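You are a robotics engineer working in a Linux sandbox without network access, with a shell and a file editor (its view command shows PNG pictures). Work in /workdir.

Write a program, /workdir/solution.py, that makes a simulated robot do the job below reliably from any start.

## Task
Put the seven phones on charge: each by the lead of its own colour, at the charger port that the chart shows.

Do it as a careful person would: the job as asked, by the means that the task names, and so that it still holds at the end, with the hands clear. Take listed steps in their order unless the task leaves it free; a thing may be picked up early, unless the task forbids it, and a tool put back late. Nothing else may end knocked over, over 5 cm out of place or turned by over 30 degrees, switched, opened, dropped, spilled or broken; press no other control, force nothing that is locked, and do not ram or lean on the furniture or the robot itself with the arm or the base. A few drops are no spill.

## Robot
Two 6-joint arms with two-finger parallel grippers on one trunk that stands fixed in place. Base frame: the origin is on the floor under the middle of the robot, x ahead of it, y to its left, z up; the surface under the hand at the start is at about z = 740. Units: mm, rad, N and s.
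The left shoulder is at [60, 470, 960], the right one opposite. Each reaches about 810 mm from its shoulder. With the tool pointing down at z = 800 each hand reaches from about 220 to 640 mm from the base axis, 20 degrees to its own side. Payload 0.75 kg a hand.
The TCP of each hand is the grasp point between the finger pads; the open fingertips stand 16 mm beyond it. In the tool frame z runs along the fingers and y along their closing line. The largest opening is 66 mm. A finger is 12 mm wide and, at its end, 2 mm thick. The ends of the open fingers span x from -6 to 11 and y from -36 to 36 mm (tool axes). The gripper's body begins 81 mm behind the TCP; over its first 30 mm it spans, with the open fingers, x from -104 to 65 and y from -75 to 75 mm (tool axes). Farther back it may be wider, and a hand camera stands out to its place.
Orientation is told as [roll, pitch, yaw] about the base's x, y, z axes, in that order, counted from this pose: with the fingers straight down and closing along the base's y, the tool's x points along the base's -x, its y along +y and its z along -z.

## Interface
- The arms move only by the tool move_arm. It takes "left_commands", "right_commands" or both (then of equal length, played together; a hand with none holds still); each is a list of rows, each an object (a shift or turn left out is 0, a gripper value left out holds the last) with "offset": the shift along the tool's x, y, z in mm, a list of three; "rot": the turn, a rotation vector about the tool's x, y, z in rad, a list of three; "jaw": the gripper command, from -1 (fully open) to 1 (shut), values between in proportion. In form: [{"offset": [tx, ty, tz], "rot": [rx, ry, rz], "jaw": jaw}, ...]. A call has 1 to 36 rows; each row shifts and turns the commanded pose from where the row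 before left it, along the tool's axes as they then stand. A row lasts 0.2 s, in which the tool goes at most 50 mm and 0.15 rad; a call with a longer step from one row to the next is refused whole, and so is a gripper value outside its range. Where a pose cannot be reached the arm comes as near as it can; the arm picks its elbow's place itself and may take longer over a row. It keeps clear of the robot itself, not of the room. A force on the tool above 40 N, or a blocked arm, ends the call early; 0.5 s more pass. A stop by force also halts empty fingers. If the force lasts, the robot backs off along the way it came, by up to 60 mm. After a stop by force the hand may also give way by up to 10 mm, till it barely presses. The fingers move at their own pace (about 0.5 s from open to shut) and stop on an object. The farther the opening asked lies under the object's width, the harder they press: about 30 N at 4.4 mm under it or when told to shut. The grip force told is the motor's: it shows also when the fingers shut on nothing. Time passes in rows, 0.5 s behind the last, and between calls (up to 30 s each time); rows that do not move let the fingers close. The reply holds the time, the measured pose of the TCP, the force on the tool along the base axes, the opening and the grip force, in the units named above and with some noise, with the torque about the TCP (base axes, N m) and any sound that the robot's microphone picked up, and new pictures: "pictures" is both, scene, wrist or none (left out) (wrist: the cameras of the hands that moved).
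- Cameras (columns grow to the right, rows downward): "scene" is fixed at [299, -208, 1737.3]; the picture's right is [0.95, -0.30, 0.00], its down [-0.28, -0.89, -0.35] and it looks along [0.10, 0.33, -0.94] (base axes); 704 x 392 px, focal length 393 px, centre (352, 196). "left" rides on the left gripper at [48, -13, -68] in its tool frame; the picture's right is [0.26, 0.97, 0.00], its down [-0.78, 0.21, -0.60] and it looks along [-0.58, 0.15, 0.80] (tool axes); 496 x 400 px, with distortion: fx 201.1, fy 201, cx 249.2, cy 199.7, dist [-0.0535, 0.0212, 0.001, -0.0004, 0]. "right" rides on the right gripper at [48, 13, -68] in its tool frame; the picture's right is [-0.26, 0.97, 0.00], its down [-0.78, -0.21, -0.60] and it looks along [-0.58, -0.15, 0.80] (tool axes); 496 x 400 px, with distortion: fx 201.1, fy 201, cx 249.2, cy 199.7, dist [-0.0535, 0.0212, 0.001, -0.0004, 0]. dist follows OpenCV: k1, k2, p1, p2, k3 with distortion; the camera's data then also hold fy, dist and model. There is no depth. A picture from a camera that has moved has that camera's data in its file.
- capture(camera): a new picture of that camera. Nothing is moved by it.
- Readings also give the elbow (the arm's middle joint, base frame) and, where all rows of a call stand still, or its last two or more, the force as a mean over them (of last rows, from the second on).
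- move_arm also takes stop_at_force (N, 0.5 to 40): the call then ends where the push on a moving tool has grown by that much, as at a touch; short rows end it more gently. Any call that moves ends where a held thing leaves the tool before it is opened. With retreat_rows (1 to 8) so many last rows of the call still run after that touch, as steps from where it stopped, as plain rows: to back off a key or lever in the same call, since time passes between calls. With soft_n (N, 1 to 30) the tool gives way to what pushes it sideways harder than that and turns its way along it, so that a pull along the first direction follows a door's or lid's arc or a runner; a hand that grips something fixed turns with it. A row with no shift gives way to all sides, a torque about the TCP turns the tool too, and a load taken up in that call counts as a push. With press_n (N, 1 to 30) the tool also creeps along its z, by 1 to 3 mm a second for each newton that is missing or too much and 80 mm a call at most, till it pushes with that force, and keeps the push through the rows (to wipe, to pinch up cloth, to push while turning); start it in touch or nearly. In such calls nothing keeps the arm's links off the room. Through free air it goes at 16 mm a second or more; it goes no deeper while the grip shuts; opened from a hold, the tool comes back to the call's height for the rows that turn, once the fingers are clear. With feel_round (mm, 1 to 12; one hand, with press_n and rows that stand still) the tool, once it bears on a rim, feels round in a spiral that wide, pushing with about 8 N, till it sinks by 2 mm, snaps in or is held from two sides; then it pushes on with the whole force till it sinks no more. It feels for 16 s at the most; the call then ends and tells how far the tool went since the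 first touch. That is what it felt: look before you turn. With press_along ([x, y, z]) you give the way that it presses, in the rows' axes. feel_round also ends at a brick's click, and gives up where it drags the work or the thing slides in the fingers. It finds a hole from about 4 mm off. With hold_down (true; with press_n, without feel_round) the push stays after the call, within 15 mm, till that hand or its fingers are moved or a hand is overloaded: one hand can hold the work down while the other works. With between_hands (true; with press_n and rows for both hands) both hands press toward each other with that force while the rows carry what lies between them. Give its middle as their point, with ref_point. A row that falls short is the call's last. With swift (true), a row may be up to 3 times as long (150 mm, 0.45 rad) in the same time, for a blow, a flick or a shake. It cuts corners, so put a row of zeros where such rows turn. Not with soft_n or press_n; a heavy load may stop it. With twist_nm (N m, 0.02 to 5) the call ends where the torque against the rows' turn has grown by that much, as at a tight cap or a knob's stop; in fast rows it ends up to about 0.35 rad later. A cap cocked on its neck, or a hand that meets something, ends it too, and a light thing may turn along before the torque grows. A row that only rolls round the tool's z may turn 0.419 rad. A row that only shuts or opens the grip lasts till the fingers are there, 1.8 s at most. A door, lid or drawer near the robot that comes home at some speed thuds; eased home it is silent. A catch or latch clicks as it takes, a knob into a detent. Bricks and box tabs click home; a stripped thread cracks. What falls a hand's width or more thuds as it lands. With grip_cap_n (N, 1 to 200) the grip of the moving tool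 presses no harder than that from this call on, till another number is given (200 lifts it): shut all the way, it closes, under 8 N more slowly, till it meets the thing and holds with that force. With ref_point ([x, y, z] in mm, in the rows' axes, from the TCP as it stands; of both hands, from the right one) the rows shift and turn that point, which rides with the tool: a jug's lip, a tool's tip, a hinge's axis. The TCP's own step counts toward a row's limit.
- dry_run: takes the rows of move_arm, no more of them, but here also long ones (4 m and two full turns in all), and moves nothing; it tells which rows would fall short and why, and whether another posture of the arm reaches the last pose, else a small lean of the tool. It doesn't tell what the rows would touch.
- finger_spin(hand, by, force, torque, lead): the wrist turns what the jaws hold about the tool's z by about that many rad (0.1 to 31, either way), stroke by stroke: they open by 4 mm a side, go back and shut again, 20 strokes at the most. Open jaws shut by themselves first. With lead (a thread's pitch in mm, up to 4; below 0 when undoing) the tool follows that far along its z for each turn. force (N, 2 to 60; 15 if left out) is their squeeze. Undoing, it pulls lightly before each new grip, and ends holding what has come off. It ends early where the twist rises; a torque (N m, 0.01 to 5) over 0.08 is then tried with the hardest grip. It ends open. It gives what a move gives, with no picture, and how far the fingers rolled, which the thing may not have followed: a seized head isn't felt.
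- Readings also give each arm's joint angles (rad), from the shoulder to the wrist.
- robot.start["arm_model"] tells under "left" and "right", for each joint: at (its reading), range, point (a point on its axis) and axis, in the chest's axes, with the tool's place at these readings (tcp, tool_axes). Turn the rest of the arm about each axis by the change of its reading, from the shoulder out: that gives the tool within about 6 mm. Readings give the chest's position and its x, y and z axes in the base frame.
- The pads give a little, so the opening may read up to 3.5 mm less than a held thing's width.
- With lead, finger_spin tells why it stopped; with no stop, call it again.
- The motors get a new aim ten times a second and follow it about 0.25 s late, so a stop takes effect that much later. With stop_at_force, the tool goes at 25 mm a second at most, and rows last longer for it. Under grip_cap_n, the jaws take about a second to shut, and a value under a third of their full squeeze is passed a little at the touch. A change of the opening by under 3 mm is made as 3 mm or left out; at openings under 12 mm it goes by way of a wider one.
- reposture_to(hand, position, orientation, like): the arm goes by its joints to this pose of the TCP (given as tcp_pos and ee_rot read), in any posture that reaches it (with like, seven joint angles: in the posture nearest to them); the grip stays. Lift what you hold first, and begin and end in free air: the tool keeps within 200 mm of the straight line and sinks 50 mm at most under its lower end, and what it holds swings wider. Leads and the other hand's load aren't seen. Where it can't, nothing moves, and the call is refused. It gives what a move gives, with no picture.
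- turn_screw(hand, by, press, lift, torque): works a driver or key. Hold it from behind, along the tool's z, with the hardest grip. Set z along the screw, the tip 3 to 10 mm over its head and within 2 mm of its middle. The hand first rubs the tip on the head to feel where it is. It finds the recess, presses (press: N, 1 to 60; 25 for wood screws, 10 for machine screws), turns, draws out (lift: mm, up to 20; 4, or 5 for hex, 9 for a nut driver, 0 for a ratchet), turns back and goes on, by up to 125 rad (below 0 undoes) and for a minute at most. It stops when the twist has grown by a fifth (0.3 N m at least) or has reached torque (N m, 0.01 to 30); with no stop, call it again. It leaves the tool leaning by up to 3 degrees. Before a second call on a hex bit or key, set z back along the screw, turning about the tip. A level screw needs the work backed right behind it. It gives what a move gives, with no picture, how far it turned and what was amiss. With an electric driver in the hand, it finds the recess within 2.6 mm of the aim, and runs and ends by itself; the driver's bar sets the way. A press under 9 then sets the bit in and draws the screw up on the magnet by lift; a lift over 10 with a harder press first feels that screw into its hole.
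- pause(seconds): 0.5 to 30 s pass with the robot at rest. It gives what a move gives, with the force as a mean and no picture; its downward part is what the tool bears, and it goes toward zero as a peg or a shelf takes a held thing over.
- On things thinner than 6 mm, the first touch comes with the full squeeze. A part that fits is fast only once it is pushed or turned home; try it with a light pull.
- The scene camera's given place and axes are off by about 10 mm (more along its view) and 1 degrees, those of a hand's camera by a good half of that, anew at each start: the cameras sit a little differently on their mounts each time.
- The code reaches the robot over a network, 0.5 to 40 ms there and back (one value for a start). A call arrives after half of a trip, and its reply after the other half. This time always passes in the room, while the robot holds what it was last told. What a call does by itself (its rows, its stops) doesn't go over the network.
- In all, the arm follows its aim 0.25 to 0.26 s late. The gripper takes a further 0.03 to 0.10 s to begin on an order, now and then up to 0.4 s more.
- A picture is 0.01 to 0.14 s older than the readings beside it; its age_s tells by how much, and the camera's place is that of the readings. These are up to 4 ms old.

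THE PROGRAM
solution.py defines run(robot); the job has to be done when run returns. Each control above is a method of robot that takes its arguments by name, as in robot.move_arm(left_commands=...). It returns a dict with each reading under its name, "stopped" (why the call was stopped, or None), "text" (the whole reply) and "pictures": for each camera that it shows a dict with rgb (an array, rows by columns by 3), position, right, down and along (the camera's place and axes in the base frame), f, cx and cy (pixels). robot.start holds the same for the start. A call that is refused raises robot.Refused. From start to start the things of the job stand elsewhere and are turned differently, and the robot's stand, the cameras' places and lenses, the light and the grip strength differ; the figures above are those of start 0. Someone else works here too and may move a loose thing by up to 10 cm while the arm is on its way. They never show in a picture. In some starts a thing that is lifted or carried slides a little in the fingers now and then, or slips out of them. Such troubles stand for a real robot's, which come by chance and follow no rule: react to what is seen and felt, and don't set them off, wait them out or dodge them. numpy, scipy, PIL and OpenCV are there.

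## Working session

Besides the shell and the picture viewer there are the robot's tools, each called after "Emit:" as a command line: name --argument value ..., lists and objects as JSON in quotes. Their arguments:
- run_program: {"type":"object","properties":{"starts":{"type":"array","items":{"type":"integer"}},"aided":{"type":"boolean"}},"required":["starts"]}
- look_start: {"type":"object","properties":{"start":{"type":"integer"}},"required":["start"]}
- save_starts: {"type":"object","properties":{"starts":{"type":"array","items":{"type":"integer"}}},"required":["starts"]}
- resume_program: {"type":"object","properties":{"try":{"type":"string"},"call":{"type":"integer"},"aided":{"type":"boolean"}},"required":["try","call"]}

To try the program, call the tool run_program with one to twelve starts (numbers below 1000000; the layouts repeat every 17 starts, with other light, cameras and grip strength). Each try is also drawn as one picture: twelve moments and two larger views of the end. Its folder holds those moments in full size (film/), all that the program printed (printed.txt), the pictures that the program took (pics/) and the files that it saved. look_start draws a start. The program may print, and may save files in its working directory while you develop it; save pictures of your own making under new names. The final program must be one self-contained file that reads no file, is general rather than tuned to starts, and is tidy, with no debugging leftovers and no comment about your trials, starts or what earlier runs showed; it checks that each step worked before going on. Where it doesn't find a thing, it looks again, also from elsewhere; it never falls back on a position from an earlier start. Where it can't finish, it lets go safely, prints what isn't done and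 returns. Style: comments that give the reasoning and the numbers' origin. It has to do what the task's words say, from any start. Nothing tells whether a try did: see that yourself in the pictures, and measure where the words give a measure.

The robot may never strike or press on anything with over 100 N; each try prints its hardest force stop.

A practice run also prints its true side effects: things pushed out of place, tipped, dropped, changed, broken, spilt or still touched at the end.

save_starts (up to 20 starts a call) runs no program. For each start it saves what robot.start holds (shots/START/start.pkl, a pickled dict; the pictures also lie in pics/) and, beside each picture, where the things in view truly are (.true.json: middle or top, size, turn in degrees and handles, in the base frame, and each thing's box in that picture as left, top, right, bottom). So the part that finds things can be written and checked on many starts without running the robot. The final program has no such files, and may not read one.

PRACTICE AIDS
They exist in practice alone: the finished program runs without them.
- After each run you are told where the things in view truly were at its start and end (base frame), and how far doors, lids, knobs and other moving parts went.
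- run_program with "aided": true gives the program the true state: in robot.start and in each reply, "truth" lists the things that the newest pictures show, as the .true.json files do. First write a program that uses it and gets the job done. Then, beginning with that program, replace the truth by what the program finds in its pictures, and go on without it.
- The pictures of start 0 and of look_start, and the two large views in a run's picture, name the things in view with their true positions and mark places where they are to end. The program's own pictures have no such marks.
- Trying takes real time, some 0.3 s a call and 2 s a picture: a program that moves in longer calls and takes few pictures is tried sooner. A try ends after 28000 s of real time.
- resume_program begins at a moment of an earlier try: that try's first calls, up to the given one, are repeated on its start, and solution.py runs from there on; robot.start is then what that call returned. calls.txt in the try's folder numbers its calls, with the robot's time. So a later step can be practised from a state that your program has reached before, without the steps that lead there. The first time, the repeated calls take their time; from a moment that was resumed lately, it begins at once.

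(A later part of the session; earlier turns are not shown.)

```bash
cd /workdir; cat src/c_hand.py src/c_plugs.py src/c_tags.py src/g_run.py
```

```text
# ---------------------------------------------------------------- the hand as its camera sees it

def nominal_mount(side):
    """The hand camera in the tool frame, as the robot's description gives it."""
    s = 1 if side == "left" else -1
    axes = np.array([[0.256 * s, 0.9667, 0], [-0.7756, 0.2054 * s, -0.597], [-0.5771, 0.1527 * s, 0.8023]])
    return Pose(Rotation.from_matrix(axes.T).as_matrix(), [47.6, -12.8 * s, -67.9])


def finger_edges(side, opening):
    """The straight stretches of the fingers' outline in the tool frame (measured in pictures)."""
    edges = Edges()
    for s in (1, -1):
        def at(x, y, z):
            return np.array([x, s * (y + opening / 2 - 0.12), z])
        # The camera sits over one finger, whose inner side shows only when it is wide open.
        if (s == 1) == (side == "left") or opening > 60:
            edges.line(at(-0.42, 0, 16), at(-18.73, 5.1, -34), [-1, -s, 0], 25)
            edges.line(at(1.5, 0, 16), at(7, 0, 16), [0, -s, 1], 5)
        edges.line(at(9.29, 2.14, 16), at(15.27, 15.29, -14), [1, 0, 1], 20)
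    return edges


# Two convex solids round a finger's blade and knuckle, with y counted from its inner face.
FINGER = [np.array([[-0.4, -0.1, 16], [9.3, -0.1, 16], [9.3, 2, 16], [-24, 7, -50], [19.7, 4.9, -23.8],
                    [17.8, 20, -27.3], [20.7, 28.1, -43.5], [-30.8, 75, -37.5]]),
          np.array([[10, 9, -22.3], [11.8, 24.5, -32.4], [28.1, 7, -48.4], [32.1, 21.4, -55], [-33, 85, -55],
                    [-21.2, 5.8, -55], [4, 28, -24.7], [25.9, 28.8, -43.9], [-20, 8, -90], [-30, 85, -90]])]


def finger_mask(picture, mount, opening, sides=(1, -1)):
    view = mount.inv()
    return picture.cover([view((part + opening / 2 * Y) * [1, s, 1]) for part in FINGER for s in sides])


def fit_mount(side, shots):
    """Where the camera really sits on the hand, from (picture, opening) pairs; None if unsure."""
    nominal = nominal_mount(side)
    views = [(picture, picture.value, finger_edges(side, opening), None) for picture, opening in shots]
    shifts = np.mgrid[-16:17:2, -16:17:2, -18:19:3].reshape(3, -1).T
    score = -1e-4 * (shifts ** 2).sum(1)
    for picture, image, edges, _ in views:
        _, normal, _ = edges.project(picture, nominal)
        uv = picture.pixels(nominal.inv()(edges.points - shifts[:, None]))
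        tone = cv2.GaussianBlur(np.log(image + 20), (0, 0), 2)
        score = score + (sample(tone, uv + 4 * normal) - sample(tone, uv - 4 * normal)).mean(1)
    fits = [fit_edges(views, nominal.shifted(shifts[i]), spread([8] * 3, [0.6 * DEG] * 3), (8, 6, 4, 3, 2, 2, 1.5))
            for i in np.argsort(-score)[:3]]
    best = max(fits, key=lambda fit: fit.share)
    return best.pose if best.share > 0.7 else None


# ---------------------------------------------------------------- colours and plugs

# The leads' colours in a picture that is balanced so that the table's wood reads WOOD.
WOOD = np.array([200.0, 165.0, 110.0])
COLOURS = {"red": (200, 64, 60), "white": (237, 237, 237), "green": (76, 156, 88), "yellow": (226, 192, 62),
           "blue": (68, 108, 195), "purple": (135, 88, 174), "orange": (228, 116, 58)}


def tint(rgb):
    """Place on the colour wheel, the same in light and shade."""
    r, g, b = np.moveaxis(np.asarray(rgb, np.float32), -1, 0)
    return np.stack([r - g, (r + g - 2 * b) / 3 ** 0.5], -1) / (r + g + b + 10)[..., None]


def wood_in(picture):
    """The table's colour in this picture, or None if little of it shows."""
    r, g, b = picture.rgb.reshape(-1, 3).T
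    wood = (r > 1.08 * g) & (r < 1.4 * g) & (g > 1.2 * b) & (g < 2 * b) & (b > 40) & (r < 250)
    return np.median(picture.rgb.reshape(-1, 3)[wood], 0) if wood.mean() > 0.1 else None


def likeness(picture, colour):
    """From -1 to 1: how surely each pixel has this colour."""
    if colour not in picture.likeness:
        here = tint(picture.balanced)

        # Sheen pales a colour and shade deepens it, so each is a stretch of a ray on the wheel.
        def distance(rgb, palest=0.72, deepest=1.5):
            ray = tint(rgb)
            depth = np.clip(here @ ray / (ray @ ray + 1e-6), palest, deepest)
            return np.hypot(here[..., 0] - depth * ray[0], here[..., 1] - depth * ray[1])

        rivals = [distance(rgb) for name, rgb in COLOURS.items() if name != colour] + [distance(WOOD, 0.85, 1.2)]
        margin = np.min(rivals, 0) - distance(COLOURS[colour])
        # Black things have any tint, and bare metal has that of white.
        lit = (picture.balanced.max(-1) / max(COLOURS[colour]) - (0.45 if colour == "white" else 0.25)) / 0.1
        picture.likeness[colour] = np.clip(np.minimum(margin / 0.05, lit), -1, 1).astype(np.float32)
    return picture.likeness[colour]


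# A plug's frame: the origin is where the tongue leaves the body, x runs out along the tongue.
# The bodies are boxes with rounded edges; sizes in mm as measured in pictures.
Plug = namedtuple("Plug", "name length width height tongue")
WIDE = Plug("wide", 27.3, 16.4, 8.75, 9.0)
NARROW = Plug("narrow", 25.5, 12.7, 8.0, 6.5)
ROUNDING, SLEEVE = 1.15, 10.0  # edge radius; length of the sleeve round the cord


def corners(low, high):
    return np.array([[x, y, z] for x in (low[0], high[0]) for y in (low[1], high[1]) for z in (low[2], high[2])], float)


def body_corners(plug, grown=0.0):
    half = np.array([0, plug.width / 2, plug.height / 2]) + grown
    return corners(-half - plug.length * X, half)


def plug_outline(plug, eye):
    """The body's outline as seen from `eye` (plug frame), without where the cord crosses it."""
    edges, axes = Edges(), np.eye(3)
    half = np.array([plug.length, plug.width, plug.height]) / 2 - ROUNDING
    for a, b, c in ((0, 1, 2), (1, 2, 0), (2, 0, 1)):
        for s, t in ((1, 1), (1, -1), (-1, 1), (-1, -1)):
            core = s * half[b] * axes[b] + t * half[c] * axes[c] - plug.length / 2 * X
            view = (eye - core) * (1 - axes[a])
            lean = ROUNDING / max(np.linalg.norm(view), ROUNDING)
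            for side in (1, -1):
                out = lean * unit(view) + side * np.sqrt(1 - lean ** 2) * np.cross(axes[a], unit(view))
                if out[b] * s > 0 and out[c] * t > 0:
                    middle, reach = core + ROUNDING * out, (half[a] - 0.3) * axes[a]
                    edges.line(middle - reach, middle + reach, -out, int(2 * half[a]))
    rays = unit(eye - edges.points)
    cord = np.outer(np.linspace(-plug.length - SLEEVE - 10, -plug.length - 1, 12), X)
    apart = np.linalg.norm(np.cross(cord[:, None] - edges.points, rays), axis=2).min(0)
    edges.rows = edges.rows[apart > 4]
    return edges


def fit_plug(picture, camera, colour, plug, guess, prior, reach=4.0, hidden=None):
    """Refines a plug's pose in the frame that `camera` is given in."""
    hidden = cv2.dilate(picture.fingers if hidden is None else hidden, np.ones((3, 3)), iterations=2)

    def eye(pose):
        return pose.inv() @ camera

    def usable(_camera, _edges, uv):
        return sample(hidden, uv) == 0

    # The colour's likeness pulls in from afar; the picture's own edges are then more exact.
    like = 50 * cv2.GaussianBlur(likeness(picture, colour), (0, 0), 1)
    pose = guess
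    for image, reaches in ((like, (reach, reach)), (like, (3, 2)), (picture.balanced, (1.5, 1.5, 1.2))):
        views = [(picture, image, plug_outline(plug, eye(pose).p), usable)]
        fit = fit_edges(views, guess, prior, reaches, pose, eye, faint=6.0, bloom=0.15)
        pose = fit.pose
    return fit


class Sighting(namedtuple("Sighting", "score plug pose")):
    @property
    def middle(self):
        return self.pose(-self.plug.length / 2 * X)


def match_body(patch, colour, slant):
    """Score and pose of a plug's middle in a top view of likeness, 1 px to the mm, about its centre."""
    plug = Plug("either", *(np.add(WIDE[1:], NARROW[1:]) / 2))
    matches = []
    for heading in np.arange(0, 360, 10) * DEG:
        pose = Pose(turn(heading * Z)) @ Pose(p=plug.length / 2 * X)

        def shape(points):
            flat = pose(points)[:, :2] - points[:, 2:] * slant
            hull = cv2.convexHull(np.round(8 * (flat[:, ::-1] + 45)).astype(np.int32))
            return cv2.fillConvexPoly(np.zeros((91, 91), np.uint8), hull, 1, shift=3) > 0

        body, rim = shape(body_corners(plug, -1.0)), shape(body_corners(plug, 3.0))
        # The cord tells the back from the front.
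        cord = shape(corners([-plug.length - SLEEVE - 5, -1, -1], [-plug.length, 1, 1])) & ~body
        rim &= ~shape(body_corners(plug, 1.0)) & ~shape(corners([-plug.length - SLEEVE, -4, -3], [0, 4, 3]))
        if colour == "white":
            rim &= ~shape(corners([0, -6, -2], [plug.tongue, 6, 2]))
        kernel = 0.45 * body / body.sum() - 0.4 * rim / rim.sum() + 0.15 * cord / max(cord.sum(), 1)
        score = cv2.matchTemplate(patch, kernel.astype(np.float32), cv2.TM_CCORR)
        i, j = np.unravel_index(np.argmax(score), score.shape)
        matches.append((float(score[i, j]), Pose(pose.R, [i - 15, j - 15, 0])))
    return max(matches, key=lambda match: match[0])


def table_view(picture, camera, points, steep):
    """Pixels of points on the table, and which of them show, at an elevation whose sine is over `steep`."""
    uv = picture.pixels(camera.inv()(points))
    rays = camera.p - points
    return uv, (picture.inside(uv) & (sample(picture.fingers, uv) == 0) & (unit(rays)[..., 2] > steep)
                & (np.linalg.norm(rays, axis=-1) < 380) & ~on_station(camera.p, points))


def shows(picture, camera, colour, plug, pose):
    """Whether the plug's colour fills most of what should show of its top."""
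    top = np.mgrid[2 - plug.length:-2:10j, -4:4:5j, 3:4].reshape(3, -1).T
    uv = picture.pixels(camera.inv()(pose(top)))
    uv = uv[picture.inside(uv) & (sample(picture.fingers, uv) == 0)]
    return len(uv) > 0 and (sample(likeness(picture, colour), uv) > 0).mean() > 0.4


def spot_plugs(picture, camera, colour, kinds, around, level, covered):
    """Plugs of this colour within 170 mm of `around`, best first, on the table or the charger's top."""
    low = around - 170
    x, y = np.mgrid[:340, :340]
    ground = np.stack([x + low[0], y + low[1], np.full(x.shape, level + 4.0)], -1)
    # Flatter than 20 degrees, or from afar, a plug is too few pixels to judge.
    uv, seen = table_view(picture, camera, ground, steep=0.33)
    seen &= sample(covered, uv) == 0
    if level:
        seen &= (ground[..., 0] > -25) & (abs(ground[..., 1]) < CHARGER_HALF + 15)
    like = np.pad(sample(likeness(picture, colour), uv) * seen, 70)
    # Cords are 4 mm thick and vanish under this opening; bodies do not.
    lumps = cv2.morphologyEx((like > 0).astype(np.uint8), cv2.MORPH_OPEN, cv2.getStructuringElement(2, (9, 9)))
    sightings = []
    for _ in range(8):
        if not lumps.any():
            break
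        i, j = np.unravel_index(np.argmax(cv2.blur(lumps.astype(np.float32), (15, 15)) * lumps), lumps.shape)
        middle = np.array([low[0] + i - 70, low[1] + j - 70, level + 4.0])
        ray = camera.p - middle
        score, match = match_body(like[i - 60:i + 61, j - 60:j + 61], colour, ray[:2] / ray[2])
        cv2.circle(lumps, (int(j), int(i)), 12, 0, -1)
        cv2.circle(lumps, (int(j + match.p[1]), int(i + match.p[0])), 20, 0, -1)
        if score > 0.55:
            # Colour bleeds too much to tell the two kinds apart; their edges do it.
            fits = {plug: fit_plug(picture, camera, colour, plug, match.shifted(middle) @ Pose(p=plug.length / 2 * X),
                                   spread(3, 3, 1, 3 * DEG, 3 * DEG, 10 * DEG)) for plug in kinds}
            plug = max(fits, key=lambda kind: fits[kind].share)
            sightings.append(Sighting((score + fits[plug].share) / 2, plug, fits[plug].pose))
    # One body also matches, less well, when it is taken the wrong way round or half off.
    sightings.sort(key=lambda sighting: -sighting.score)
    return [one for k, one in enumerate(sightings) if one.score > 0.55
            and all(np.linalg.norm(one.middle - better.middle) > 14 for better in sightings[:k])]


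# ---------------------------------------------------------------- the chart and the phones' colours

def chart_votes(picture, camera):
    """(colour, port number) for each column of the chart that can be read in this picture."""
    # The chart leans back by 30 degrees from the rack's rear edge; it is flattened at 2 mm a pixel.
    up, y = np.meshgrid(np.arange(300, -60, -2.0), np.arange(400, -400, -2.0), indexing="ij")
    uv = picture.pixels(camera.inv()(np.stack([220 + up * np.sin(30 * DEG), y, 60 + up * np.cos(30 * DEG)], -1)))
    clear = picture.inside(uv) & (sample(picture.fingers, uv) == 0)
    flat = sample(picture.value, uv)
    # A column is a light numeral 41 mm tall on a dark card and, 85 mm below it, a phone 39 by 67 mm.
    whole = cv2.erode(clear.astype(np.uint8), np.ones((72, 24)), anchor=(12, 12), borderValue=0)
    contrast = cv2.blur(flat ** 2, (21, 21)) - cv2.blur(flat, (21, 21)) ** 2 > 400
    scores = numeral_scores(flat, [size * np.eye(2) for size in (0.82, 0.9, 0.98)], 12, 9)
    rival = cv2.dilate(np.max(list(scores.values()), 0), np.ones((15, 15)))
    for number, score in scores.items():
        i, j = np.unravel_index(np.argmax(score * whole * contrast), score.shape)
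        if whole[i, j] and score[i, j] > 0.75 and score[i, j] == rival[i, j]:
            icon = uv[i + 24:i + 60, j - 11:j + 12]
            shares = {colour: (sample(likeness(picture, colour), icon) > 0).mean() for colour in COLOURS}
            # A coloured frame fills a third of this box; white paper shows round all of them.
            shares["white"] = 0.1 if shares["white"] > 0.3 else 0
            colour = max(shares, key=shares.get)
            if shares[colour] >= 0.1:
                yield colour, number


def phone_votes(picture, camera):
    """(colour, slot) for each phone whose case shows round its screen in this picture."""
    rim = np.array([[51.3, y, PHONE_TOP] for y in range(-20, 21, 8)]
                   + [[x, y, PHONE_TOP] for x in range(62, 110, 8) for y in (-33.5, 33.5)])
    for slot in range(len(COLOURS)):
        uv = picture.pixels(camera.inv()(rim + socket_place(slot) * Y))
        shown = picture.inside(uv) & (sample(picture.fingers, uv) == 0)
        for colour in COLOURS:
            if (shown & (sample(likeness(picture, colour), uv) > 0)).sum() > len(rim) / 2:
                yield colour, slot


def settle(votes):
    """Each colour's number, if the votes give every colour its own beyond doubt; else None."""
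    result = {}
    for colour in COLOURS:
        own = Counter(number for name, number in votes if name == colour)
        if not own or 3 * max(own.values()) <= 2 * own.total():
            return None
        result[colour] = max(own, key=own.get)
    return result if len(set(result.values())) == len(COLOURS) else None


def run(robot):
    robot = Spy(robot)  #dev
    job = Job(robot)
    try:
        if RESUME: load_job(job, RESUME)  #dev
        else: job.prepare()  #dev
        #final job.prepare()
        job.work()
    except Trouble as trouble:
        print(f"Giving up: {trouble}.")
        job.recover()
    finally: dump(robot.start)  #dev
    for arm in job.arms:
        try:
            job.park(arm)
        except Trouble as trouble:
            print(f"While parking, {trouble}.")
    left = [f"the {plug.name} {colour} plug" for colour in COLOURS for plug in (WIDE, NARROW)
            if End(colour, plug) not in job.seated]
    print("Not plugged in: " + ", ".join(left) + "." if left else "All seven phones are on charge.")
```

```bash
cd /workdir; cat src/d_arm.py src/e_hold.py
```

```text
# ---------------------------------------------------------------- the arms

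DOWN = np.diag([-1.0, 1.0, -1.0])  # the tool's axes with the fingers straight down
JOINTS = [0, 1, 3, 4, 5, 6]  # the third of the seven readings belongs to no joint


def aim(point, lean, heading=0.0):
    """A hand pose whose fingers lean forward from straight down and face along `heading`."""
    return Pose(turn(heading * Z) @ turn(-lean * Y) @ DOWN, point)


class Chain:
    """One arm's kinematics, from the robot's own model."""

    def __init__(self, start, side):
        model = start["arm_model"][side]
        chest = np.array(start["chest position"])
        self.at = np.array(model["at"])[JOINTS]
        self.limits = np.array(model["range"])[JOINTS]
        self.points = np.array(model["point"])[JOINTS] + chest
        self.axes = unit(np.array(model["axis"])[JOINTS])
        self.tool = Pose(Rotation.from_matrix(np.array(model["tool_axes"]).T).as_matrix(), model["tcp"] + chest)

    def forward(self, q):
        """Tool pose and its Jacobian."""
        link, points, axes = Pose(), [], []
        for point, axis, R in zip(self.points, self.axes, turn(self.axes * (q - self.at)[:, None])):
            points.append(link(point))
            axes.append(link.R @ axis)
            link = link @ Pose(R, point - R @ point)
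        tool = link @ self.tool
        return tool, np.vstack([np.cross(axes, tool.p - np.array(points)).T, np.array(axes).T])

    def solve(self, pose, q):
        """Joint angles near q that give this pose, or None."""
        q = np.array(q, float)
        for _ in range(40):
            tool, J = self.forward(q)
            step = np.linalg.lstsq(J, pose.minus(tool), rcond=None)[0]
            if abs(step).max() < 1e-6:
                return q
            q += step * min(1, 0.4 / abs(step).max())
        return None

    def posture(self, pose):
        """The one set of joint angles for this pose with the elbow up and the wrist bent its usual way."""
        away = pose.p - self.points[0]
        turned = self.axes[0, 2] * np.arctan2(away[1], away[0])
        q = self.solve(pose, [turned, 0.6, 1.6, -0.5, 0.8, turned + 0.5])
        if q is not None and np.sin(q[4]) < 0:
            q = self.solve(pose, q * [1, 1, 1, 1, -1, 1] + [0, 0, 0, np.pi, 0, np.pi])
        if q is None:
            return None
        q = (q + np.pi) % (2 * np.pi) - np.pi
        return q if ((q > self.limits[:, 0] + 0.02) & (q < self.limits[:, 1] - 0.02)).all() else None


class Arm:
    """Moves one hand in the station's frame and learns, from every picture, where it truly is.

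    A Kalman filter holds the station's place in the base frame (x, y, z, yaw), the six joints'
    zero errors, what is left of the camera mount's error, and a small local error (gear play)
    that fades as the hand moves on.
    """
    STATIC = np.r_[100, 100, 4, 0.2, np.array([1.2, 0.6, 0.6, 3.5, 2, 3.5]) * DEG, [0.7] * 3, [0.3 * DEG] * 3]
    LOCAL = np.r_[[0.5] * 3, [0.15 * DEG] * 3]
    STIFFNESS = 1e3 * np.array([76, 220, 232, 58, 120, 20])  # N mm per rad, from torque and lag in a push

    def __init__(self, robot, side):
        self.robot, self.side = robot, side
        self.sign = 1 if side == "left" else -1
        self.chain = Chain(robot.start, side)
        self.mount = nominal_mount(side)
        self.state = np.r_[500.0, 100.0, TABLE_Z, np.zeros(19)]  # a rough middle of the table
        self.doubt = np.diag(np.r_[self.STATIC, self.LOCAL] ** 2)
        self.q = self.wood = None
        self.read(robot.start)
        self.command = self.told

    def read(self, reply):
        def own(name):
            return np.array(reply[f"{self.side}_{name}"], float)
        self.told = Pose(Rotation.from_euler("xyz", own("ee_rot")).as_matrix() @ DOWN, own("tcp_pos"))
        # Joint readings come in steps of 0.1 degree, 1 mm at the hand; the pose reads ten times finer.
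        coarse = own("joint angles")[JOINTS]
        tool, J = self.chain.forward(coarse)
        weighted = J.T @ spread([0.05] * 3, [0.03 * DEG] * 3)
        q = coarse + np.linalg.solve(weighted @ J + spread([0.1 * DEG] * 6), weighted @ self.told.minus(tool))
        if self.q is not None:
            keep = np.r_[np.ones(16), np.full(6, np.exp(-abs(q - self.q).sum() / 0.3))]
            self.state *= keep
            self.doubt = self.doubt * np.outer(keep, keep) + np.diag(np.r_[np.zeros(16), self.LOCAL ** 2] * (1 - keep ** 2))
        self.q, self.reply = q, reply
        self.opening, self.force = float(own("opening")), own("force")

    @staticmethod
    def station_in_base(state):
        return Pose(turn(state[3] * Z), state[:3])

    def in_base(self, vector):
        return turn(self.state[3] * Z) @ vector

    def camera_at(self, q, state):
        tool = self.chain.forward(q + state[4:10])[0]
        return (self.station_in_base(state).inv() @ tool @ self.mount.moved(state[10:16])).moved(state[16:])

    @property
    def camera(self):
        return self.camera_at(self.q, self.state)

    @property
    def hand(self):
        return self.camera @ self.mount.inv()

    def joints_for(self, hand):
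        """The readings at which the fingers would truly have this pose, or None."""
        camera = (hand @ self.mount).moved(-self.state[16:])
        q = self.chain.posture(self.station_in_base(self.state) @ camera @ self.mount.moved(self.state[10:16]).inv())
        return None if q is None else q - self.state[4:10]

    # ---- seeing

    def picture(self):
        pictures = self.reply["pictures"] or self.robot.capture(camera=self.side)["pictures"]
        picture = Picture(pictures[self.side])
        picture.fingers = finger_mask(picture, self.mount, self.opening)
        self.wood = wood_in(picture) if self.wood is None else self.wood
        picture.balanced = (picture.rgb * WOOD / self.wood).astype(np.float32)
        return picture

    def camera_slopes(self):
        camera = self.camera
        return slopes(lambda step: self.camera_at(self.q, self.state + step).minus(camera), len(self.state))

    def learn(self, fit):
        """Takes in a measured camera pose."""
        before = self.state
        noise = np.linalg.inv(fit.information + spread([1e3] * 3, [10] * 3))
        for _ in range(3):
            H = self.camera_slopes()
            gain = self.doubt @ H.T @ np.linalg.inv(H @ self.doubt @ H.T + noise)
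            self.state = before + gain @ (fit.pose.minus(self.camera) + H @ (self.state - before))
        self.doubt = self.doubt - gain @ H @ self.doubt

    def locate(self, picture, afresh=False, covered=0):
        """Matches the station to the picture and learns from it. Returns the fit, or None."""
        hidden = cv2.dilate(picture.fingers | covered, np.ones((7, 7)))

        def usable(camera, edges, uv):
            return ~behind_charger(camera.p, edges.points) & (sample(hidden, uv) == 0)

        H = self.camera_slopes()
        doubt = H @ self.doubt @ H.T
        if afresh:
            guesses = search_station(picture, self.told @ self.mount, hidden)
            prior = spread([20] * 3, [3 * DEG] * 3)
        else:
            draws = np.random.default_rng(0).multivariate_normal(np.zeros(6), doubt, 12)
            guesses = [self.camera] + [self.camera.moved(1.5 * draw) for draw in draws]
            prior = np.linalg.inv(9 * doubt)
        fits = []
        for guess in guesses:
            fits.append(fit_edges([(picture, picture.value, STATION, usable)], guess, prior, (5, 4, 3, 2, 2, 1.5, 1.5)))
            if fits[-1].share > 0.8 and not afresh:
                break
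        # A right match seats over 80 % of the edges that leads do not cover, a wrong one under half.
        fit = max(fits, key=lambda f: len(f.seated), default=None)
        if fit is None or fit.share < 0.55 or len(fit.seated) < 25:
            return None
        self.learn(fit)
        return fit

    # ---- moving

    def rows_to(self, pose, pace=35.0, count=1):
        """Rows that take the command straight to this base-frame pose at `pace` mm a row."""
        start, change, rows = self.command, pose.minus(self.command), []
        count = max(count, int(np.ceil(max(np.linalg.norm(change[:3]) / pace, np.linalg.norm(change[3:]) / 0.12))))
        for k in range(1, count + 1):
            # The robot keeps only tenths of a millimetre of a row, so the rest is carried on.
            step = self.command.inv() @ start.moved(change * k / count)
            offset, rot = step.p.round(1), turn_vector(step.R).round(3)
            rows.append({"offset": offset.tolist(), "rot": rot.tolist()})
            self.command = self.command @ Pose(turn(rot), offset)
        return rows

    def play(self, rows, look):
        for first in range(0, len(rows), 36):
            last = first + 36 >= len(rows)
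            try:
                self.read(self.robot.move_arm(**{f"{self.side}_commands": rows[first:first + 36]},
                                              **({"pictures": "wrist"} if look and last else {})))
                stop = self.reply["stopped"]
            except self.robot.Refused as refusal:
                stop = refusal
            if stop:
                self.command = self.told
                raise Trouble(stop)

    def finish(self, rows, opening=None, look=False):
        """Plays the rows, with the fingers going to `opening` on the way, and comes to rest."""
        # A picture is older than its readings, so the arm must stand still before it is taken.
        rows = rows + [{}, {}]
        if opening is not None:
            rows[0]["jaw"] = 1 - opening / 33
        self.play(rows, look)

    def needs(self, hand):
        q = self.joints_for(hand)
        if q is None:
            raise Trouble(f"the {self.side} hand cannot reach {hand.p.round()}")
        return q

    def go(self, hand, pace=20.0, **more):
        """Straight to this hand pose."""
        self.finish(self.rows_to(self.chain.forward(self.needs(hand))[0], pace), **more)

    def swing(self, q, **more):
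        """To these joint angles by the joints, which never folds the wrist through its dead point."""
        start = self.chain.solve(self.command, self.q)
        start = self.q if start is None else start
        goal = self.chain.forward(q)[0].p
        count = int(max(abs(q - start).max() / 0.12, np.linalg.norm(goal - self.command.p) / 32)) + 1
        floor, rows = min(goal[2], self.command.p[2]), []
        for k in range(1, count + 1):
            # The joints' way is an arc, which must not sag toward the table.
            pose = self.chain.forward(start + (q - start) * k / count)[0]
            rows += self.rows_to(pose.shifted(max(floor - pose.p[2], 0) * Z), 45.0)
        self.finish(rows, **more)

    def travel(self, hand, **more):
        self.swing(self.needs(hand), **more)

    def nudge(self, shift, pace=10.0, **more):
        """Shifts the command, and so keeps what earlier nudges did against the joints' friction."""
        self.finish(self.rows_to(self.command.shifted(self.in_base(shift)), pace, 2), **more)

    def rise(self):
        """Up to where the fingertips pass 25 mm over the phones."""
        if self.hand.p[2] < 100:
            self.nudge((105 - self.hand.p[2]) * Z, pace=20)

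    def grip(self, opening, look=False):
        self.finish([{}], opening, look)

    def ease(self, hand):
        """Degrees to spare at this pose before the wrist's dead point, a joint's stop or a straight elbow."""
        q = self.joints_for(hand)
        if q is None:
            return -np.inf
        stops = np.minimum(q - self.chain.limits[:, 0], self.chain.limits[:, 1] - q).min()
        return min(q[4] - 8 * DEG, 2 * (stops - 2 * DEG), (q[2] - 30 * DEG) / 2, (130 * DEG - abs(q[3])) / 3) / DEG

    def give(self, point, force):
        """How far the command must lie beyond the hand (base frame) to push with `force` at its `point`."""
        tool, J = self.chain.forward(self.q)
        force = self.in_base(force)
        return J @ (J.T @ np.r_[force, np.cross(tool.R @ point, force)] / self.STIFFNESS)


class Trouble(Exception):
    """A step did not work out."""


# ---------------------------------------------------------------- one plug in one hand

FINGERTIP = np.array([[-0.4, 0, 16], [9.3, 0, 16]])  # its front and rear corner, tool frame
CARRY_Z = 78.0  # just clear of the phones: the higher a plug goes, the more it tugs at other leads
GAP = 5.5  # from finger to plug before the grip: twice the hand's error, yet little room for a cord

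End = namedtuple("End", "colour plug")
# The fingers lean forward by `lean` and meet the lead `back` mm behind the plug's shoulder.
Grip = namedtuple("Grip", "arm lean back")


def hand_at(plug, pose, grip):
    """The hand that grips a plug in this pose, with the fingertips as low as its underside."""
    hand = aim([0, 0, 0], grip.lean, pose.heading)
    tips, spot = hand(FINGERTIP), pose(-grip.back * X)
    under = pose(-min(grip.back, plug.length) * X)[2] - plug.height / 2
    # Heights from one picture are up to 3 mm off, so a plug that seems so near a top lies on it.
    top = CHARGER_TOP if spot[0] > 0 and under > CHARGER_TOP - 5 else 0
    return hand.shifted(np.r_[spot[:2] - tips.mean(0)[:2], max(under - 3, top) - tips[:, 2].min()])


def hand_points(opening):
    """Points on the outside of the fingers, the camera and the gripper's body (tool frame)."""
    up = np.arange(0, 84, 4.0)[:, None]
    finger = np.vstack([[x, opening / 2 + 2.1, 16] + up * [slope, 0.44, -1]
                        for x, slope in ((-0.4, -0.37), (4.5, -0.08), (9.3, 0.2))])
    return np.vstack([finger, finger * [1, -1, 1], np.mgrid[35:66:10, -36:37:12, -56:-55].reshape(3, -1).T,
                      np.mgrid[-104:66:13, -75:76:15, -81:-80].reshape(3, -1).T])


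def clearance(points, columns):
    """How far the points stay from upright columns, each given as its x range, y range and top."""
    x, y, z = points.T[..., None]
    near, far, right, left, top = np.transpose(columns)
    return np.max([near - x, x - far, right - y, y - left, z - top], 0).min()


class Hold:
    """A plug between the fingers; `inside` is its pose in the hand's frame."""

    def __init__(self, end, grip, inside):
        self.end, self.grip, self.inside = end, grip, inside
        self.arm, self.plug = grip.arm, end.plug
        self.lodged = False  # the tongue is in its mouth, so the hand must not rise
        self.firm = False  # it was felt to go home

    @property
    def tip(self):
        return (self.arm.hand @ self.inside)(self.plug.tongue * X)

    def hand_for(self, tip):
        """The hand pose that holds the plug level and straight with its tip at this point."""
        return Pose(p=tip - self.plug.tongue * X) @ self.inside.inv()

    def check(self):
        # The pads give by about half a millimetre; a cord or the other kind of plug makes nearly four.
        if abs(self.arm.opening + 0.6 - self.plug.width) > 1.3:
            raise Trouble(f"the fingers are {self.arm.opening} mm apart, which is not the plug's width")

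    def lift(self, columns):
        """Draws the plug back from whatever is over it, and raises it."""
        pose, half = self.arm.hand @ self.inside, self.plug.width / 2
        body = pose(np.mgrid[-self.plug.length:self.plug.tongue:8j, -half:half:3j, 0:1].reshape(3, -1).T)
        back = next((b for b in range(0, 60, 5) if clearance(body - b * X, columns) > 3), 60)
        if back:
            self.arm.nudge(-back * X + Z)
        self.arm.nudge(max(CARRY_Z - pose.p[2], 0) * Z, pace=15)

    def lay_down(self, pose, roll=0.0):
        hand = hand_at(self.plug, pose, self.grip)
        self.arm.travel(hand.shifted(CARRY_Z * Z))
        if roll:
            rolled = pose @ Pose(turn(roll * X)) @ pose.inv() @ hand
            rolled = rolled.shifted((5 - rolled(hand_points(self.plug.width + 2 * GAP))[:, 2].min()) * Z)
            hand = rolled if self.arm.ease(rolled) > 0 else hand
        self.arm.go(hand.shifted(10 * Z))
        self.arm.nudge((hand.p[2] + 2 - self.arm.hand.p[2]) * Z)

    def measure(self):
        """Finds the plug between the fingers, and the hand before the station, in the last picture."""
        arm = self.arm
        self.check()
        picture = arm.picture()
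        near = finger_mask(picture, arm.mount, arm.opening, [np.sign(arm.mount.p[1])])
        # The fingers leave it free only to slide and pivot in their own plane.
        prior = spread(3, 0.3, 3, 1 * DEG, 5 * DEG, 1 * DEG)
        fit = fit_plug(picture, arm.mount, *self.end, self.inside, prior, hidden=near)
        if fit.share < 0.75:
            slips = [self.inside @ Pose(turn(pitch * DEG * Y), shift * X) for pitch in (-15, 0, 15) for shift in (-4, 4)]
            fit = max([fit] + [fit_plug(picture, arm.mount, *self.end, slip, prior, 8, near) for slip in slips],
                      key=lambda f: f.share)
        note('  measure', fit.share, len(fit.seated), (self.inside.inv() @ fit.pose).minus(Pose()) * SC, arm.opening)  #dev
        snap(picture, arm.mount, self.plug, fit.pose)  #dev
        if fit.share < 0.6:
            raise Trouble("the plug cannot be made out between the fingers")
        self.inside = fit.pose
        if self.inside.inv()(FINGERTIP)[:, 0].max() > -2:
            raise Trouble("the fingers are too far forward for the plug to go home")
        c = arm.hand  #dev
        fit = arm.locate(picture, covered=picture.cover([(arm.mount.inv() @ self.inside)(body_corners(self.plug, 1))]))
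        note('  locate', fit and (fit.share, len(fit.seated), arm.hand.minus(c) * SC))  #dev

    def line_up(self, mouth):
        """Brings the tip up to the mouth, until it touches or is 3 mm in."""
        arm = self.arm
        arm.go(self.hand_for(mouth - 19 * X), pace=10, look=True)
        self.measure()
        # While all joints keep turning one way their friction stays the same, so small
        # corrections are followed; once one reverses, the hand sticks for millimetres.
        for gap in (14, 10, 7, 5, 3.5, 2.5):
            arm.nudge((mouth - gap * X - self.tip) * [1, 0.6, 0.6])
            note('  gap', gap, self.tip - mouth, arm.force)  #dev
        # The force reading is mostly friction, so the touch shows as the hand falling behind.
        lag = 0.0
        while lag < 2.0 and self.tip[0] < mouth[0] + 3:
            before = self.tip[0]
            arm.nudge(X + (mouth - self.tip) * [0, 0.6, 0.6])
            lag = max(0.0, lag + 1 - (self.tip[0] - before))
            note('  feel', lag, self.tip - mouth, arm.force)  #dev

    def push(self, mouth):
        """Pushes straight in, ever harder, and relaxes. Returns whether the plug sticks in the mouth."""
        arm, touch, free, tongue = self.arm, self.tip, self.arm.command, self.plug.tongue
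        force, aside, depths, snapped = 0.0, np.zeros(3), [touch[0] - mouth[0]] * 2, False
        self.lodged = self.firm = missed = False
        while force < 36 and not (self.firm or missed):
            # A plug that has just jumped needs no more force; near the robot's 40 N stop, steps are halved.
            if depths[-1] - depths[-2] < 2:
                force += 2 if np.linalg.norm(arm.force) < 29 else 1
            # Pivoting between the pads, the plug would buckle sideways unless the hand is held to its line.
            aside = 0.8 * aside + 0.6 * (touch - self.tip) * [0, 1, 1]
            pushing = free.shifted(arm.in_base(aside + (self.tip - touch) * X))
            try:
                arm.finish(arm.rows_to(pushing.moved(arm.give(self.inside(tongue * X), force * X)), 10, 2))
                load = np.linalg.norm(arm.force)
            except Trouble:
                force = load = 40
            note('  push', force, self.tip - mouth, arm.force, tru(arm.reply, f'{self.plug.name} {self.end.colour} plug'))  #dev
            depths.append(self.tip[0] - mouth[0])
            # The last 3 or 4 mm go in one jump; the tip's own place is known to 2 mm at worst.
            deep = depths[-1] > tongue - 2.2
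            snapped |= deep and depths[-1] - depths[-3] > 2.5
            self.firm = deep and load > 33 or snapped and (load > 28 or depths[-1] - depths[-2] < 0.5)
            missed = (abs(self.tip - touch)[1:].max() > 3 or depths[-1] > tongue + 3
                      or force >= 18 and depths[-1] < 0.5)
        self.lodged = not missed and depths[-1] > 2.5
        arm.finish(arm.rows_to(free.shifted(arm.in_base((self.tip - touch - 2) * X)), 10))
        note('  relaxed', self.tip - mouth, arm.force, self.lodged, self.firm)  #dev
        self.check()
        return self.lodged

    def press(self, mouth):
        """For a plug that was gripped in its mouth: pushes it the rest of the way."""
        self.lodged = True
        self.arm.finish([], look=True)
        self.measure()
        self.lodged = abs(self.tip - mouth)[1:].max() < 3
        return self.lodged and self.push(mouth)

    def insert(self, mouth, detour):
        """detour: how far aside to come down, because a cord hangs over the mouth."""
        arm = self.arm
        # Coming down close to the station keeps the cords of other leads behind the plug.
        arm.travel(self.hand_for((mouth - 38 * X + detour * Y) * [1, 1, 0] + CARRY_Z * Z))
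        if detour:
            arm.go(self.hand_for(mouth - 30 * X + detour * Y + 5 * Z))
        arm.go(self.hand_for(mouth - 32 * X + (5 if detour else 12) * Z), look=True)
        self.measure()
        # The mouth's chamfer catches about a millimetre, so that is the step of the search.
        for aside in (0 * Z, 0.9 * Z, -0.9 * Z, 1.2 * Y, -1.2 * Y):
            self.line_up(mouth + aside)
            if self.push(mouth + aside):
                return
            note('  MISSED')  #dev
            arm.nudge((mouth[0] - 30 - self.tip[0]) * X)
        raise Trouble("the plug does not go in")
```

```bash
cd /workdir; cat dev/devbase.py dev/lib.py; ls dev runs
```

```text
import pickle, time, os, sys
np.set_printoptions(suppress=True, linewidth=200, precision=2, legacy='1.25')
SC=np.r_[1,1,1,57.3,57.3,57.3]
RESUME=None;CAP=1000;OVERVIEW=False;DBG=[];LOG=[];SNAPS=[];NOTE=[];CALL=[0]
class Spy:
    """records every call"""
    def __init__(s,robot): s.robot=robot;s.start=robot.start;s.Refused=robot.Refused;s.n=0
    def __getattr__(s,name):
        f=getattr(s.robot,name)
        def g(**k):
            r=f(**k);s.n+=1;CALL[0]=s.n
            LOG.append(dict(n=s.n,name=name,args=k,r=dict(r,pictures={c:{a:b for a,b in p.items() if a!='rgb'} for c,p in r['pictures'].items()})));return r
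        return g
def fmt(x):
    if isinstance(x,(float,np.floating)): return '%.2f'%x
    if isinstance(x,tuple): return '('+' '.join(fmt(y) for y in x)+')'
    return str(x)
def note(*a):
    with open('notes.txt','a') as f: f.write('#%d '%CALL[0]+' '.join(fmt(x) for x in a)+'\n')
def show(pic,cam,items,sc=3,box=None):
    im=cv2.resize(pic.rgb[:,:,::-1],None,fx=sc,fy=sc,interpolation=cv2.INTER_CUBIC).clip(0,255).astype(np.uint8)
    for plug,pose in items:
        e=plug_outline(plug,(pose.inv()@cam).p);uv=pic.pixels(cam.inv()(pose(e.points)))
        for u in uv[::2]: cv2.circle(im,(int((u[0]+.5)*sc),int((u[1]+.5)*sc)),1,(255,255,0) if plug is WIDE else (255,0,255),-1)
        u=pic.pixels(cam.inv()(pose([plug.tongue,0,0])));cv2.circle(im,(int((u[0]+.5)*sc),int((u[1]+.5)*sc)),1,(0,0,255),-1)
    if box:
        u=pic.pixels(cam.inv()(items[0][1]([-8,0,0])));im=cv2.getRectSubPix(im,(box*sc,box*sc),(float(u[0]*sc),float(u[1]*sc)))
    return im[::-1,::-1].copy()
def snap(pic,cam,plug,pose):
    os.makedirs('snaps',exist_ok=True);im=show(pic,cam,[(plug,pose)],3,100);cv2.putText(im,str(CALL[0]),(3,14),0,.5,(255,255,255),1)
    SNAPS.append(0);cv2.imwrite('snaps/%04d_%d.png'%(CALL[0],len(SNAPS)),im)
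def save_job(job,name=None):
    k=lambda e:(e.colour,e.plug.name)
    pickle.dump(dict(arms={a.side:dict(state=a.state,doubt=a.doubt,wood=a.wood,mount=(a.mount.R,a.mount.p),command=(a.command.R,a.command.p)) for a in job.arms},
      parked=[a.side for a in job.parked],seen={k(e):(v.R,v.p) for e,v in job.seen.items()},seated=[k(e) for e in job.seated],offered=[k(e) for e in job.offered],leeway={k(e):v for e,v in job.leeway.items()},
      mouths={k(e):v for e,v in job.mouths.items()},ends=[k(e) for e in job.ends],clutter=job.clutter.astype(np.float16)),open(name or 'job%d.pkl'%CALL[0],'wb'))
def load_job(job,name):
    d=pickle.load(open(name,'rb'));E=lambda k:End(k[0],{'wide':WIDE,'narrow':NARROW}[k[1]])
    for a in job.arms:
        v=d['arms'][a.side];a.state=v['state'];a.doubt=v['doubt'];a.wood=v['wood'];a.mount=Pose(*v['mount']);a.command=Pose(*v['command'])
    job.parked={a for a in job.arms if a.side in d['parked']}
    job.seen={E(k):Pose(*v) for k,v in d['seen'].items()};job.seated={E(k) for k in d['seated']};job.offered={E(k) for k in d['offered']}
    job.leeway={E(k):v for k,v in d.get('leeway',{}).items()}
    job.mouths={E(k):v for k,v in d['mouths'].items()};job.ends=[E(k) for k in d['ends']];job.clutter=d['clutter'].astype(np.float32)
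def dump(start=None):
    pickle.dump((start,LOG),open('log.pkl','wb'))
def tru(r,name):
    for t in r.get('truth') or []:
        if t['name']==name: return t['centre'],t['yaw'],t['tilt']
def extra(r):
    return [l for l in r['text'].split('\n') if not l.startswith(('left','right','chest','clock'))]
PORTS=dict(red=2,white=1,green=5,yellow=3,blue=4,purple=7,orange=6);SLOTS=dict(zip('red white green yellow blue purple orange'.split(),range(7)))
def ortho(pic,cam,z=4.0,sc=1.5,box=(110,-290,330,-330)):
    x,y=np.meshgrid(np.arange(box[0],box[1],-1/sc),np.arange(box[2],box[3],-1/sc),indexing='ij')
    uv=pic.pixels(cam.inv()(np.stack([x,y,np.full_like(x,z)],-1)))
    ok=pic.inside(uv)&(sample(pic.fingers,uv)==0)
    return (sample(pic.rgb,uv)*ok[...,None])[:,:,::-1].clip(0,255).astype(np.uint8)
def overview(job,y=0,label=''):
    if not OVERVIEW: return
    arm,pic=job.overlook(np.array([-90.,y,0]),300)
    im=ortho(pic,arm.camera);cv2.putText(im,'%d %s'%(CALL[0],label),(3,20),0,.7,(255,255,255),2)
    os.makedirs('over',exist_ok=True);cv2.imwrite('over/%04d.png'%CALL[0],im)
import pickle,glob,time,sys
exec(''.join(open(f).read() for f in sorted(glob.glob('/workdir/src/[a-y]_*.py'))))
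exec(open('/workdir/dev/devbase.py').read())
def told(r,s): return Pose(Rotation.from_euler('xyz',r[s+'_ee_rot']).as_matrix()@DOWN,r[s+'_tcp_pos'])
def replay(logs,start,s,cmd=None):
    "yields log entry, commanded pose"
    cmd=cmd or told(start,s)
    for l in logs:
        for row in l['args'].get(s+'_commands',[]): cmd=cmd@Pose(turn(np.round(row.get('rot',[0,0,0]),3)),np.round(row.get('offset',[0,0,0]),1))
        if s+'_commands' in l['args']:
            if l['r']['stopped']: cmd=told(l['r'],s)
            yield l,cmd
class Fake:
    def __init__(s,start): s.start=start;s.n=0
def grid(ims,cols,out='v/a.png'):
    ims=list(ims)
    while len(ims)%cols: ims.append(np.zeros_like(ims[0]))
    cv2.imwrite(out,np.vstack([np.hstack(ims[i:i+cols]) for i in range(0,len(ims),cols)]))
def note(*a): print(*[fmt(x) for x in a])
def views(run,upto=9999):
    "replays the calibration of a Job run; yields (call, arm, picture, log entry)"
    start,logs=load(run)
    arms={s:Arm(Fake(start),s) for s in('left','right')};sh={s:[] for s in arms}
    for l in logs:
        if l['n']>upto: break
        for s,a in arms.items():
            if s+'_commands' not in l['args']: continue
            a.read(l['r'])
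            if s not in l['r']['pictures']: continue
            rgb(l['r']['pictures'][s]);p=a.picture();sh[s].append((p,a.opening))
            if len(sh[s])==2: a.mount=fit_mount(s,sh[s])
            if len(sh[s])>2: a.locate(p,len(sh[s])==3);yield l['n'],a,p,l

def load(run,pictures=True):
    "start, logs; each picture gets 'file', and rgb(p) reads it"
    d=glob.glob('/workdir/runs/'+run.replace('_start','_').replace('_','_start'))[0]
    start,logs=pickle.load(open(d+'/log.pkl','rb'))
    ps=[p for l in logs for p in l['r']['pictures'].values()]
    fs=sorted(glob.glob(d+'/pics/*.png'),key=lambda f:int(f.split('/')[-1].split('_')[0]))
    for p,f in zip(ps,fs[len(fs)-len(ps):]): p['file']=f
    return start,logs
def rgb(p):
    if 'rgb' not in p: p['rgb']=cv2.imread(p['file'])[:,:,::-1].copy()
    return p['rgb']
dev:
base0.py
cam0.py
core.py
devbase.py
digits.txt
e1.py
e2.py
e3.py
e4.py
e5.py
final.sh
finger.py
finger2.py
finger3.py
fr1.py
fr2.py
glyph.py
glyphs.pkl
hull.py
kin.py
lib.py
mk.sh
mont.py
n.sh
obs.pkl
ortho.py
ortho2.py
ov.py
over.py
pics.py
pl.pkl
pushes.py
sfm.pkl
sfm.py
snaps.py
st.pkl
stfit.py
sv_020_0.pkl
sv_020_1.pkl
sv_020_2.pkl
sv_020_3.pkl
sv_020_4.pkl
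sv_020_5.pkl
sv_020_6.pkl
sv_020_8.pkl
t1.py
t10.py
t11.py
t12.py
t13.py
t14.py
t15.py
t16.py
t17.py
t18.py
t19.py
t2.py
t20.py
t3.py
t4.py
t5.py
t6.py
t7.py
t8.py
t9.py

runs:
002_start3
003_start3
004_start3
005_start3
006_start3
007_start10
007_start14
007_start2
007_start7
007_start8
008_start8
009_start8
010_start8
011_start8
012_start8
013_start8
014_start8
015_start8
016_start8
017_start8
018_start8
019_start3
019_start8
020_start0
020_start1
020_start2
020_start3
020_start4
020_start5
020_start6
020_start8
```

```bash
cd /workdir; ls v | head -50; cat dev/t19.py; cat dev/t17.py; ls shots/0 shots/0/pics; cat shots/0/pics/*scene*.true.json | head -60
```

```text
a.png
all0.png
all1.png
b.png
cal17.pkl
lay_020_0.png
lay_020_1.png
lay_020_2.png
lay_020_3.png
lay_020_4.png
lay_020_5.png
lay_020_6.png
lay_020_8.png
scene0.png
scene1.png
scene2.png
scene3.png
exec(open('/workdir/dev/lib.py').read())
out=[]
for run in sys.argv[1:]:
    x,y=np.meshgrid(np.arange(110,-400,-1.),np.arange(520,-520,-1.),indexing='ij');P=np.stack([x,y,np.full_like(x,3)],-1)
    im=np.zeros(x.shape+(3,),np.float32);best=np.zeros(x.shape);keep=[]
    for n,a,p,l in views(run,29):
        if a.camera.p[2]<205 or n<17: continue
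        uv=p.pixels(a.camera.inv()(P));ok=p.inside(uv)&(sample(cv2.dilate(p.fingers,np.ones((5,5))),uv)==0)
        q=ok/np.linalg.norm(P-a.camera.p,axis=-1);m=q>best;im[m]=sample(p.balanced,uv)[m];best[m]=q[m]
        keep.append((n,a.side,a.camera.R,a.camera.p,l['r']['pictures'][a.side],p.fingers,a.wood))
    pickle.dump(keep,open(f'/workdir/dev/sv_{run}.pkl','wb'))
    im=im[:,:,::-1].clip(0,255).astype(np.uint8).copy()
    for gx in(0,-100,-200,-300): cv2.line(im,(0,110-gx),(20,110-gx),(255,255,255),1)
    cv2.putText(im,run,(3,500),0,1,(255,255,255),2);cv2.imwrite(f'/workdir/v/lay_{run}.png',im);out.append(cv2.resize(im,None,fx=.93,fy=.93,interpolation=cv2.INTER_AREA))
grid(out,2,'/workdir/v/a.png')
exec(open('/workdir/dev/lib.py').read())
for run,f in(('019_start8',None),('019_start3',None)):
    start=pickle.load(open('shots/%s/start.pkl'%run.split('start')[1],'rb'))
    job=Job(Fake(start));f=sorted(glob.glob(f'runs/{run}/job*.pkl'),key=lambda f:int(f.split('job')[1][:-4]))[0];load_job(job,f)
    for c in COLOURS: print(c,np.round(job.course(c)),[job.seen[End(c,p)].p[0].round() for p in(WIDE,NARROW) if End(c,p) in job.seen])
    job.order()
shots/0:
pics
start.pkl

shots/0/pics:
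000_left.json
000_left.png
000_left.true.json
000_right.json
000_right.png
000_right.true.json
000_scene.json
000_scene.png
000_scene.true.json
{"time_s": 0.0, "things": [{"name": "red lead", "centre": [380.0, 347.0, 742.0], "corners": [[470.0, 357.0, 744.0], [320.0, 370.0, 742.0], [314.0, 333.0, 742.0], [451.0, 315.0, 744.0]], "top_z": 744.0, "box": [302, 124, 354, 148]}, {"name": "wide red plug", "centre": [493.0, 346.0, 744.0], "size": [17.0, 9.0, 37.0], "yaw": -115.0, "tilt": 90, "foot_top_z": [740.0, 749.0], "box": [354, 122, 369, 129]}, {"name": "narrow red plug", "centre": [472.0, 306.0, 744.0], "size": [13.0, 8.0, 32.0], "yaw": -115.0, "tilt": 90, "foot_top_z": [740.0, 748.0], "box": [351, 136, 366, 142]}, {"name": "white lead", "centre": [295.0, 398.0, 742.0], "corners": [[379.0, 380.0, 744.0], [376.0, 426.0, 744.0], [228.0, 411.0, 742.0], [229.0, 378.0, 742.0]], "top_z": 744.0, "box": [268, 116, 319, 142]}, {"name": "wide white plug", "centre": [402.0, 428.0, 744.0], "size": [17.0, 9.0, 37.0], "yaw": -87.0, "tilt": 90, "foot_top_z": [740.0, 749.0]}, {"name": "narrow white plug", "centre": [402.0, 382.0, 744.0], "size": [13.0, 8.0, 32.0], "yaw": -87.0, "tilt": 90, "foot_top_z": [740.0, 748.0]}, {"name": "green lead", "centre": [381.0, 35.0, 742.0], "corners": [[466.0, 24.0, 744.0], [459.0, 70.0, 744.0], [313.0, 41.0, 742.0], [317.0, 9.0, 742.0]], "top_z": 744.0}, {"name": "wide green plug", "centre": [484.0, 74.0, 744.0], "size": [17.0, 9.0, 37.0], "yaw": -81.0, "tilt": 90, "foot_top_z": [740.0, 749.0], "box": [383, 207, 397, 215]}, {"name": "narrow green plug", "centre": [489.0, 28.0, 744.0], "size": [13.0, 8.0, 32.0], "yaw": -81.0, "tilt": 90, "foot_top_z": [740.0, 748.0], "box": [394, 223, 403, 230]}, {"name": "yellow lead", "centre": [301.0, 229.0, 742.0], "corners":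 [[387.0, 225.0, 744.0], [243.0, 265.0, 742.0], [233.0, 230.0, 742.0], [372.0, 181.0, 744.0]], "top_z": 744.0, "box": [283, 170, 339, 188]}, {"name": "wide yellow plug", "centre": [411.0, 217.0, 744.0], "size": [17.0, 9.0, 37.0], "yaw": -108.0, "tilt": 90, "foot_top_z": [740.0, 749.0], "box": [339, 169, 355, 175]}, {"name": "narrow yellow plug", "centre": [394.0, 174.0, 744.0], "size": [13.0, 8.0, 32.0], "yaw": -108.0, "tilt": 90, "foot_top_z": [740.0, 748.0], "box": [338, 185, 353, 190]}, {"name": "blue lead", "centre": [283.0, -80.0, 742.0], "corners": [[366.0, -102.0, 744.0], [238.0, -33.0, 742.0], [219.0, -64.0, 742.0], [343.0, -141.0, 744.0]], "top_z": 744.0, "box": [328, 275, 367, 306]}, {"name": "wide blue plug", "centre": [388.0, -115.0, 744.0], "size": [17.0, 9.0, 37.0], "yaw": -120.0, "tilt": 90, "foot_top_z": [740.0, 749.0], "box": [367, 285, 386, 294]}, {"name": "narrow blue plug", "centre": [363.0, -153.0, 744.0], "size": [13.0, 8.0, 32.0], "yaw": -120.0, "tilt": 90, "foot_top_z": [740.0, 748.0], "box": [363, 304, 380, 311]}, {"name": "purple lead", "centre": [369.0, -70.0, 742.0], "corners": [[436.0, -71.0, 744.0], [311.0, -26.0, 742.0], [304.0, -52.0, 742.0], [450.0, -115.0, 744.0]], "top_z": 744.0, "box": [349, 262, 401, 288]}]}
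```

```bash
cd /workdir; python - <<'E'
import cv2,numpy as np
ims=[cv2.resize(cv2.imread(f'v/lay_020_{k}.png'),None,fx=.93,fy=.93,interpolation=cv2.INTER_AREA) for k in (0,1,2,3,4,5,6,8)]
cv2.imwrite('v/a.png',np.vstack([np.hstack(ims[i:i+2]) for i in range(0,8,2)]))
E
```

```text
(no output)
```

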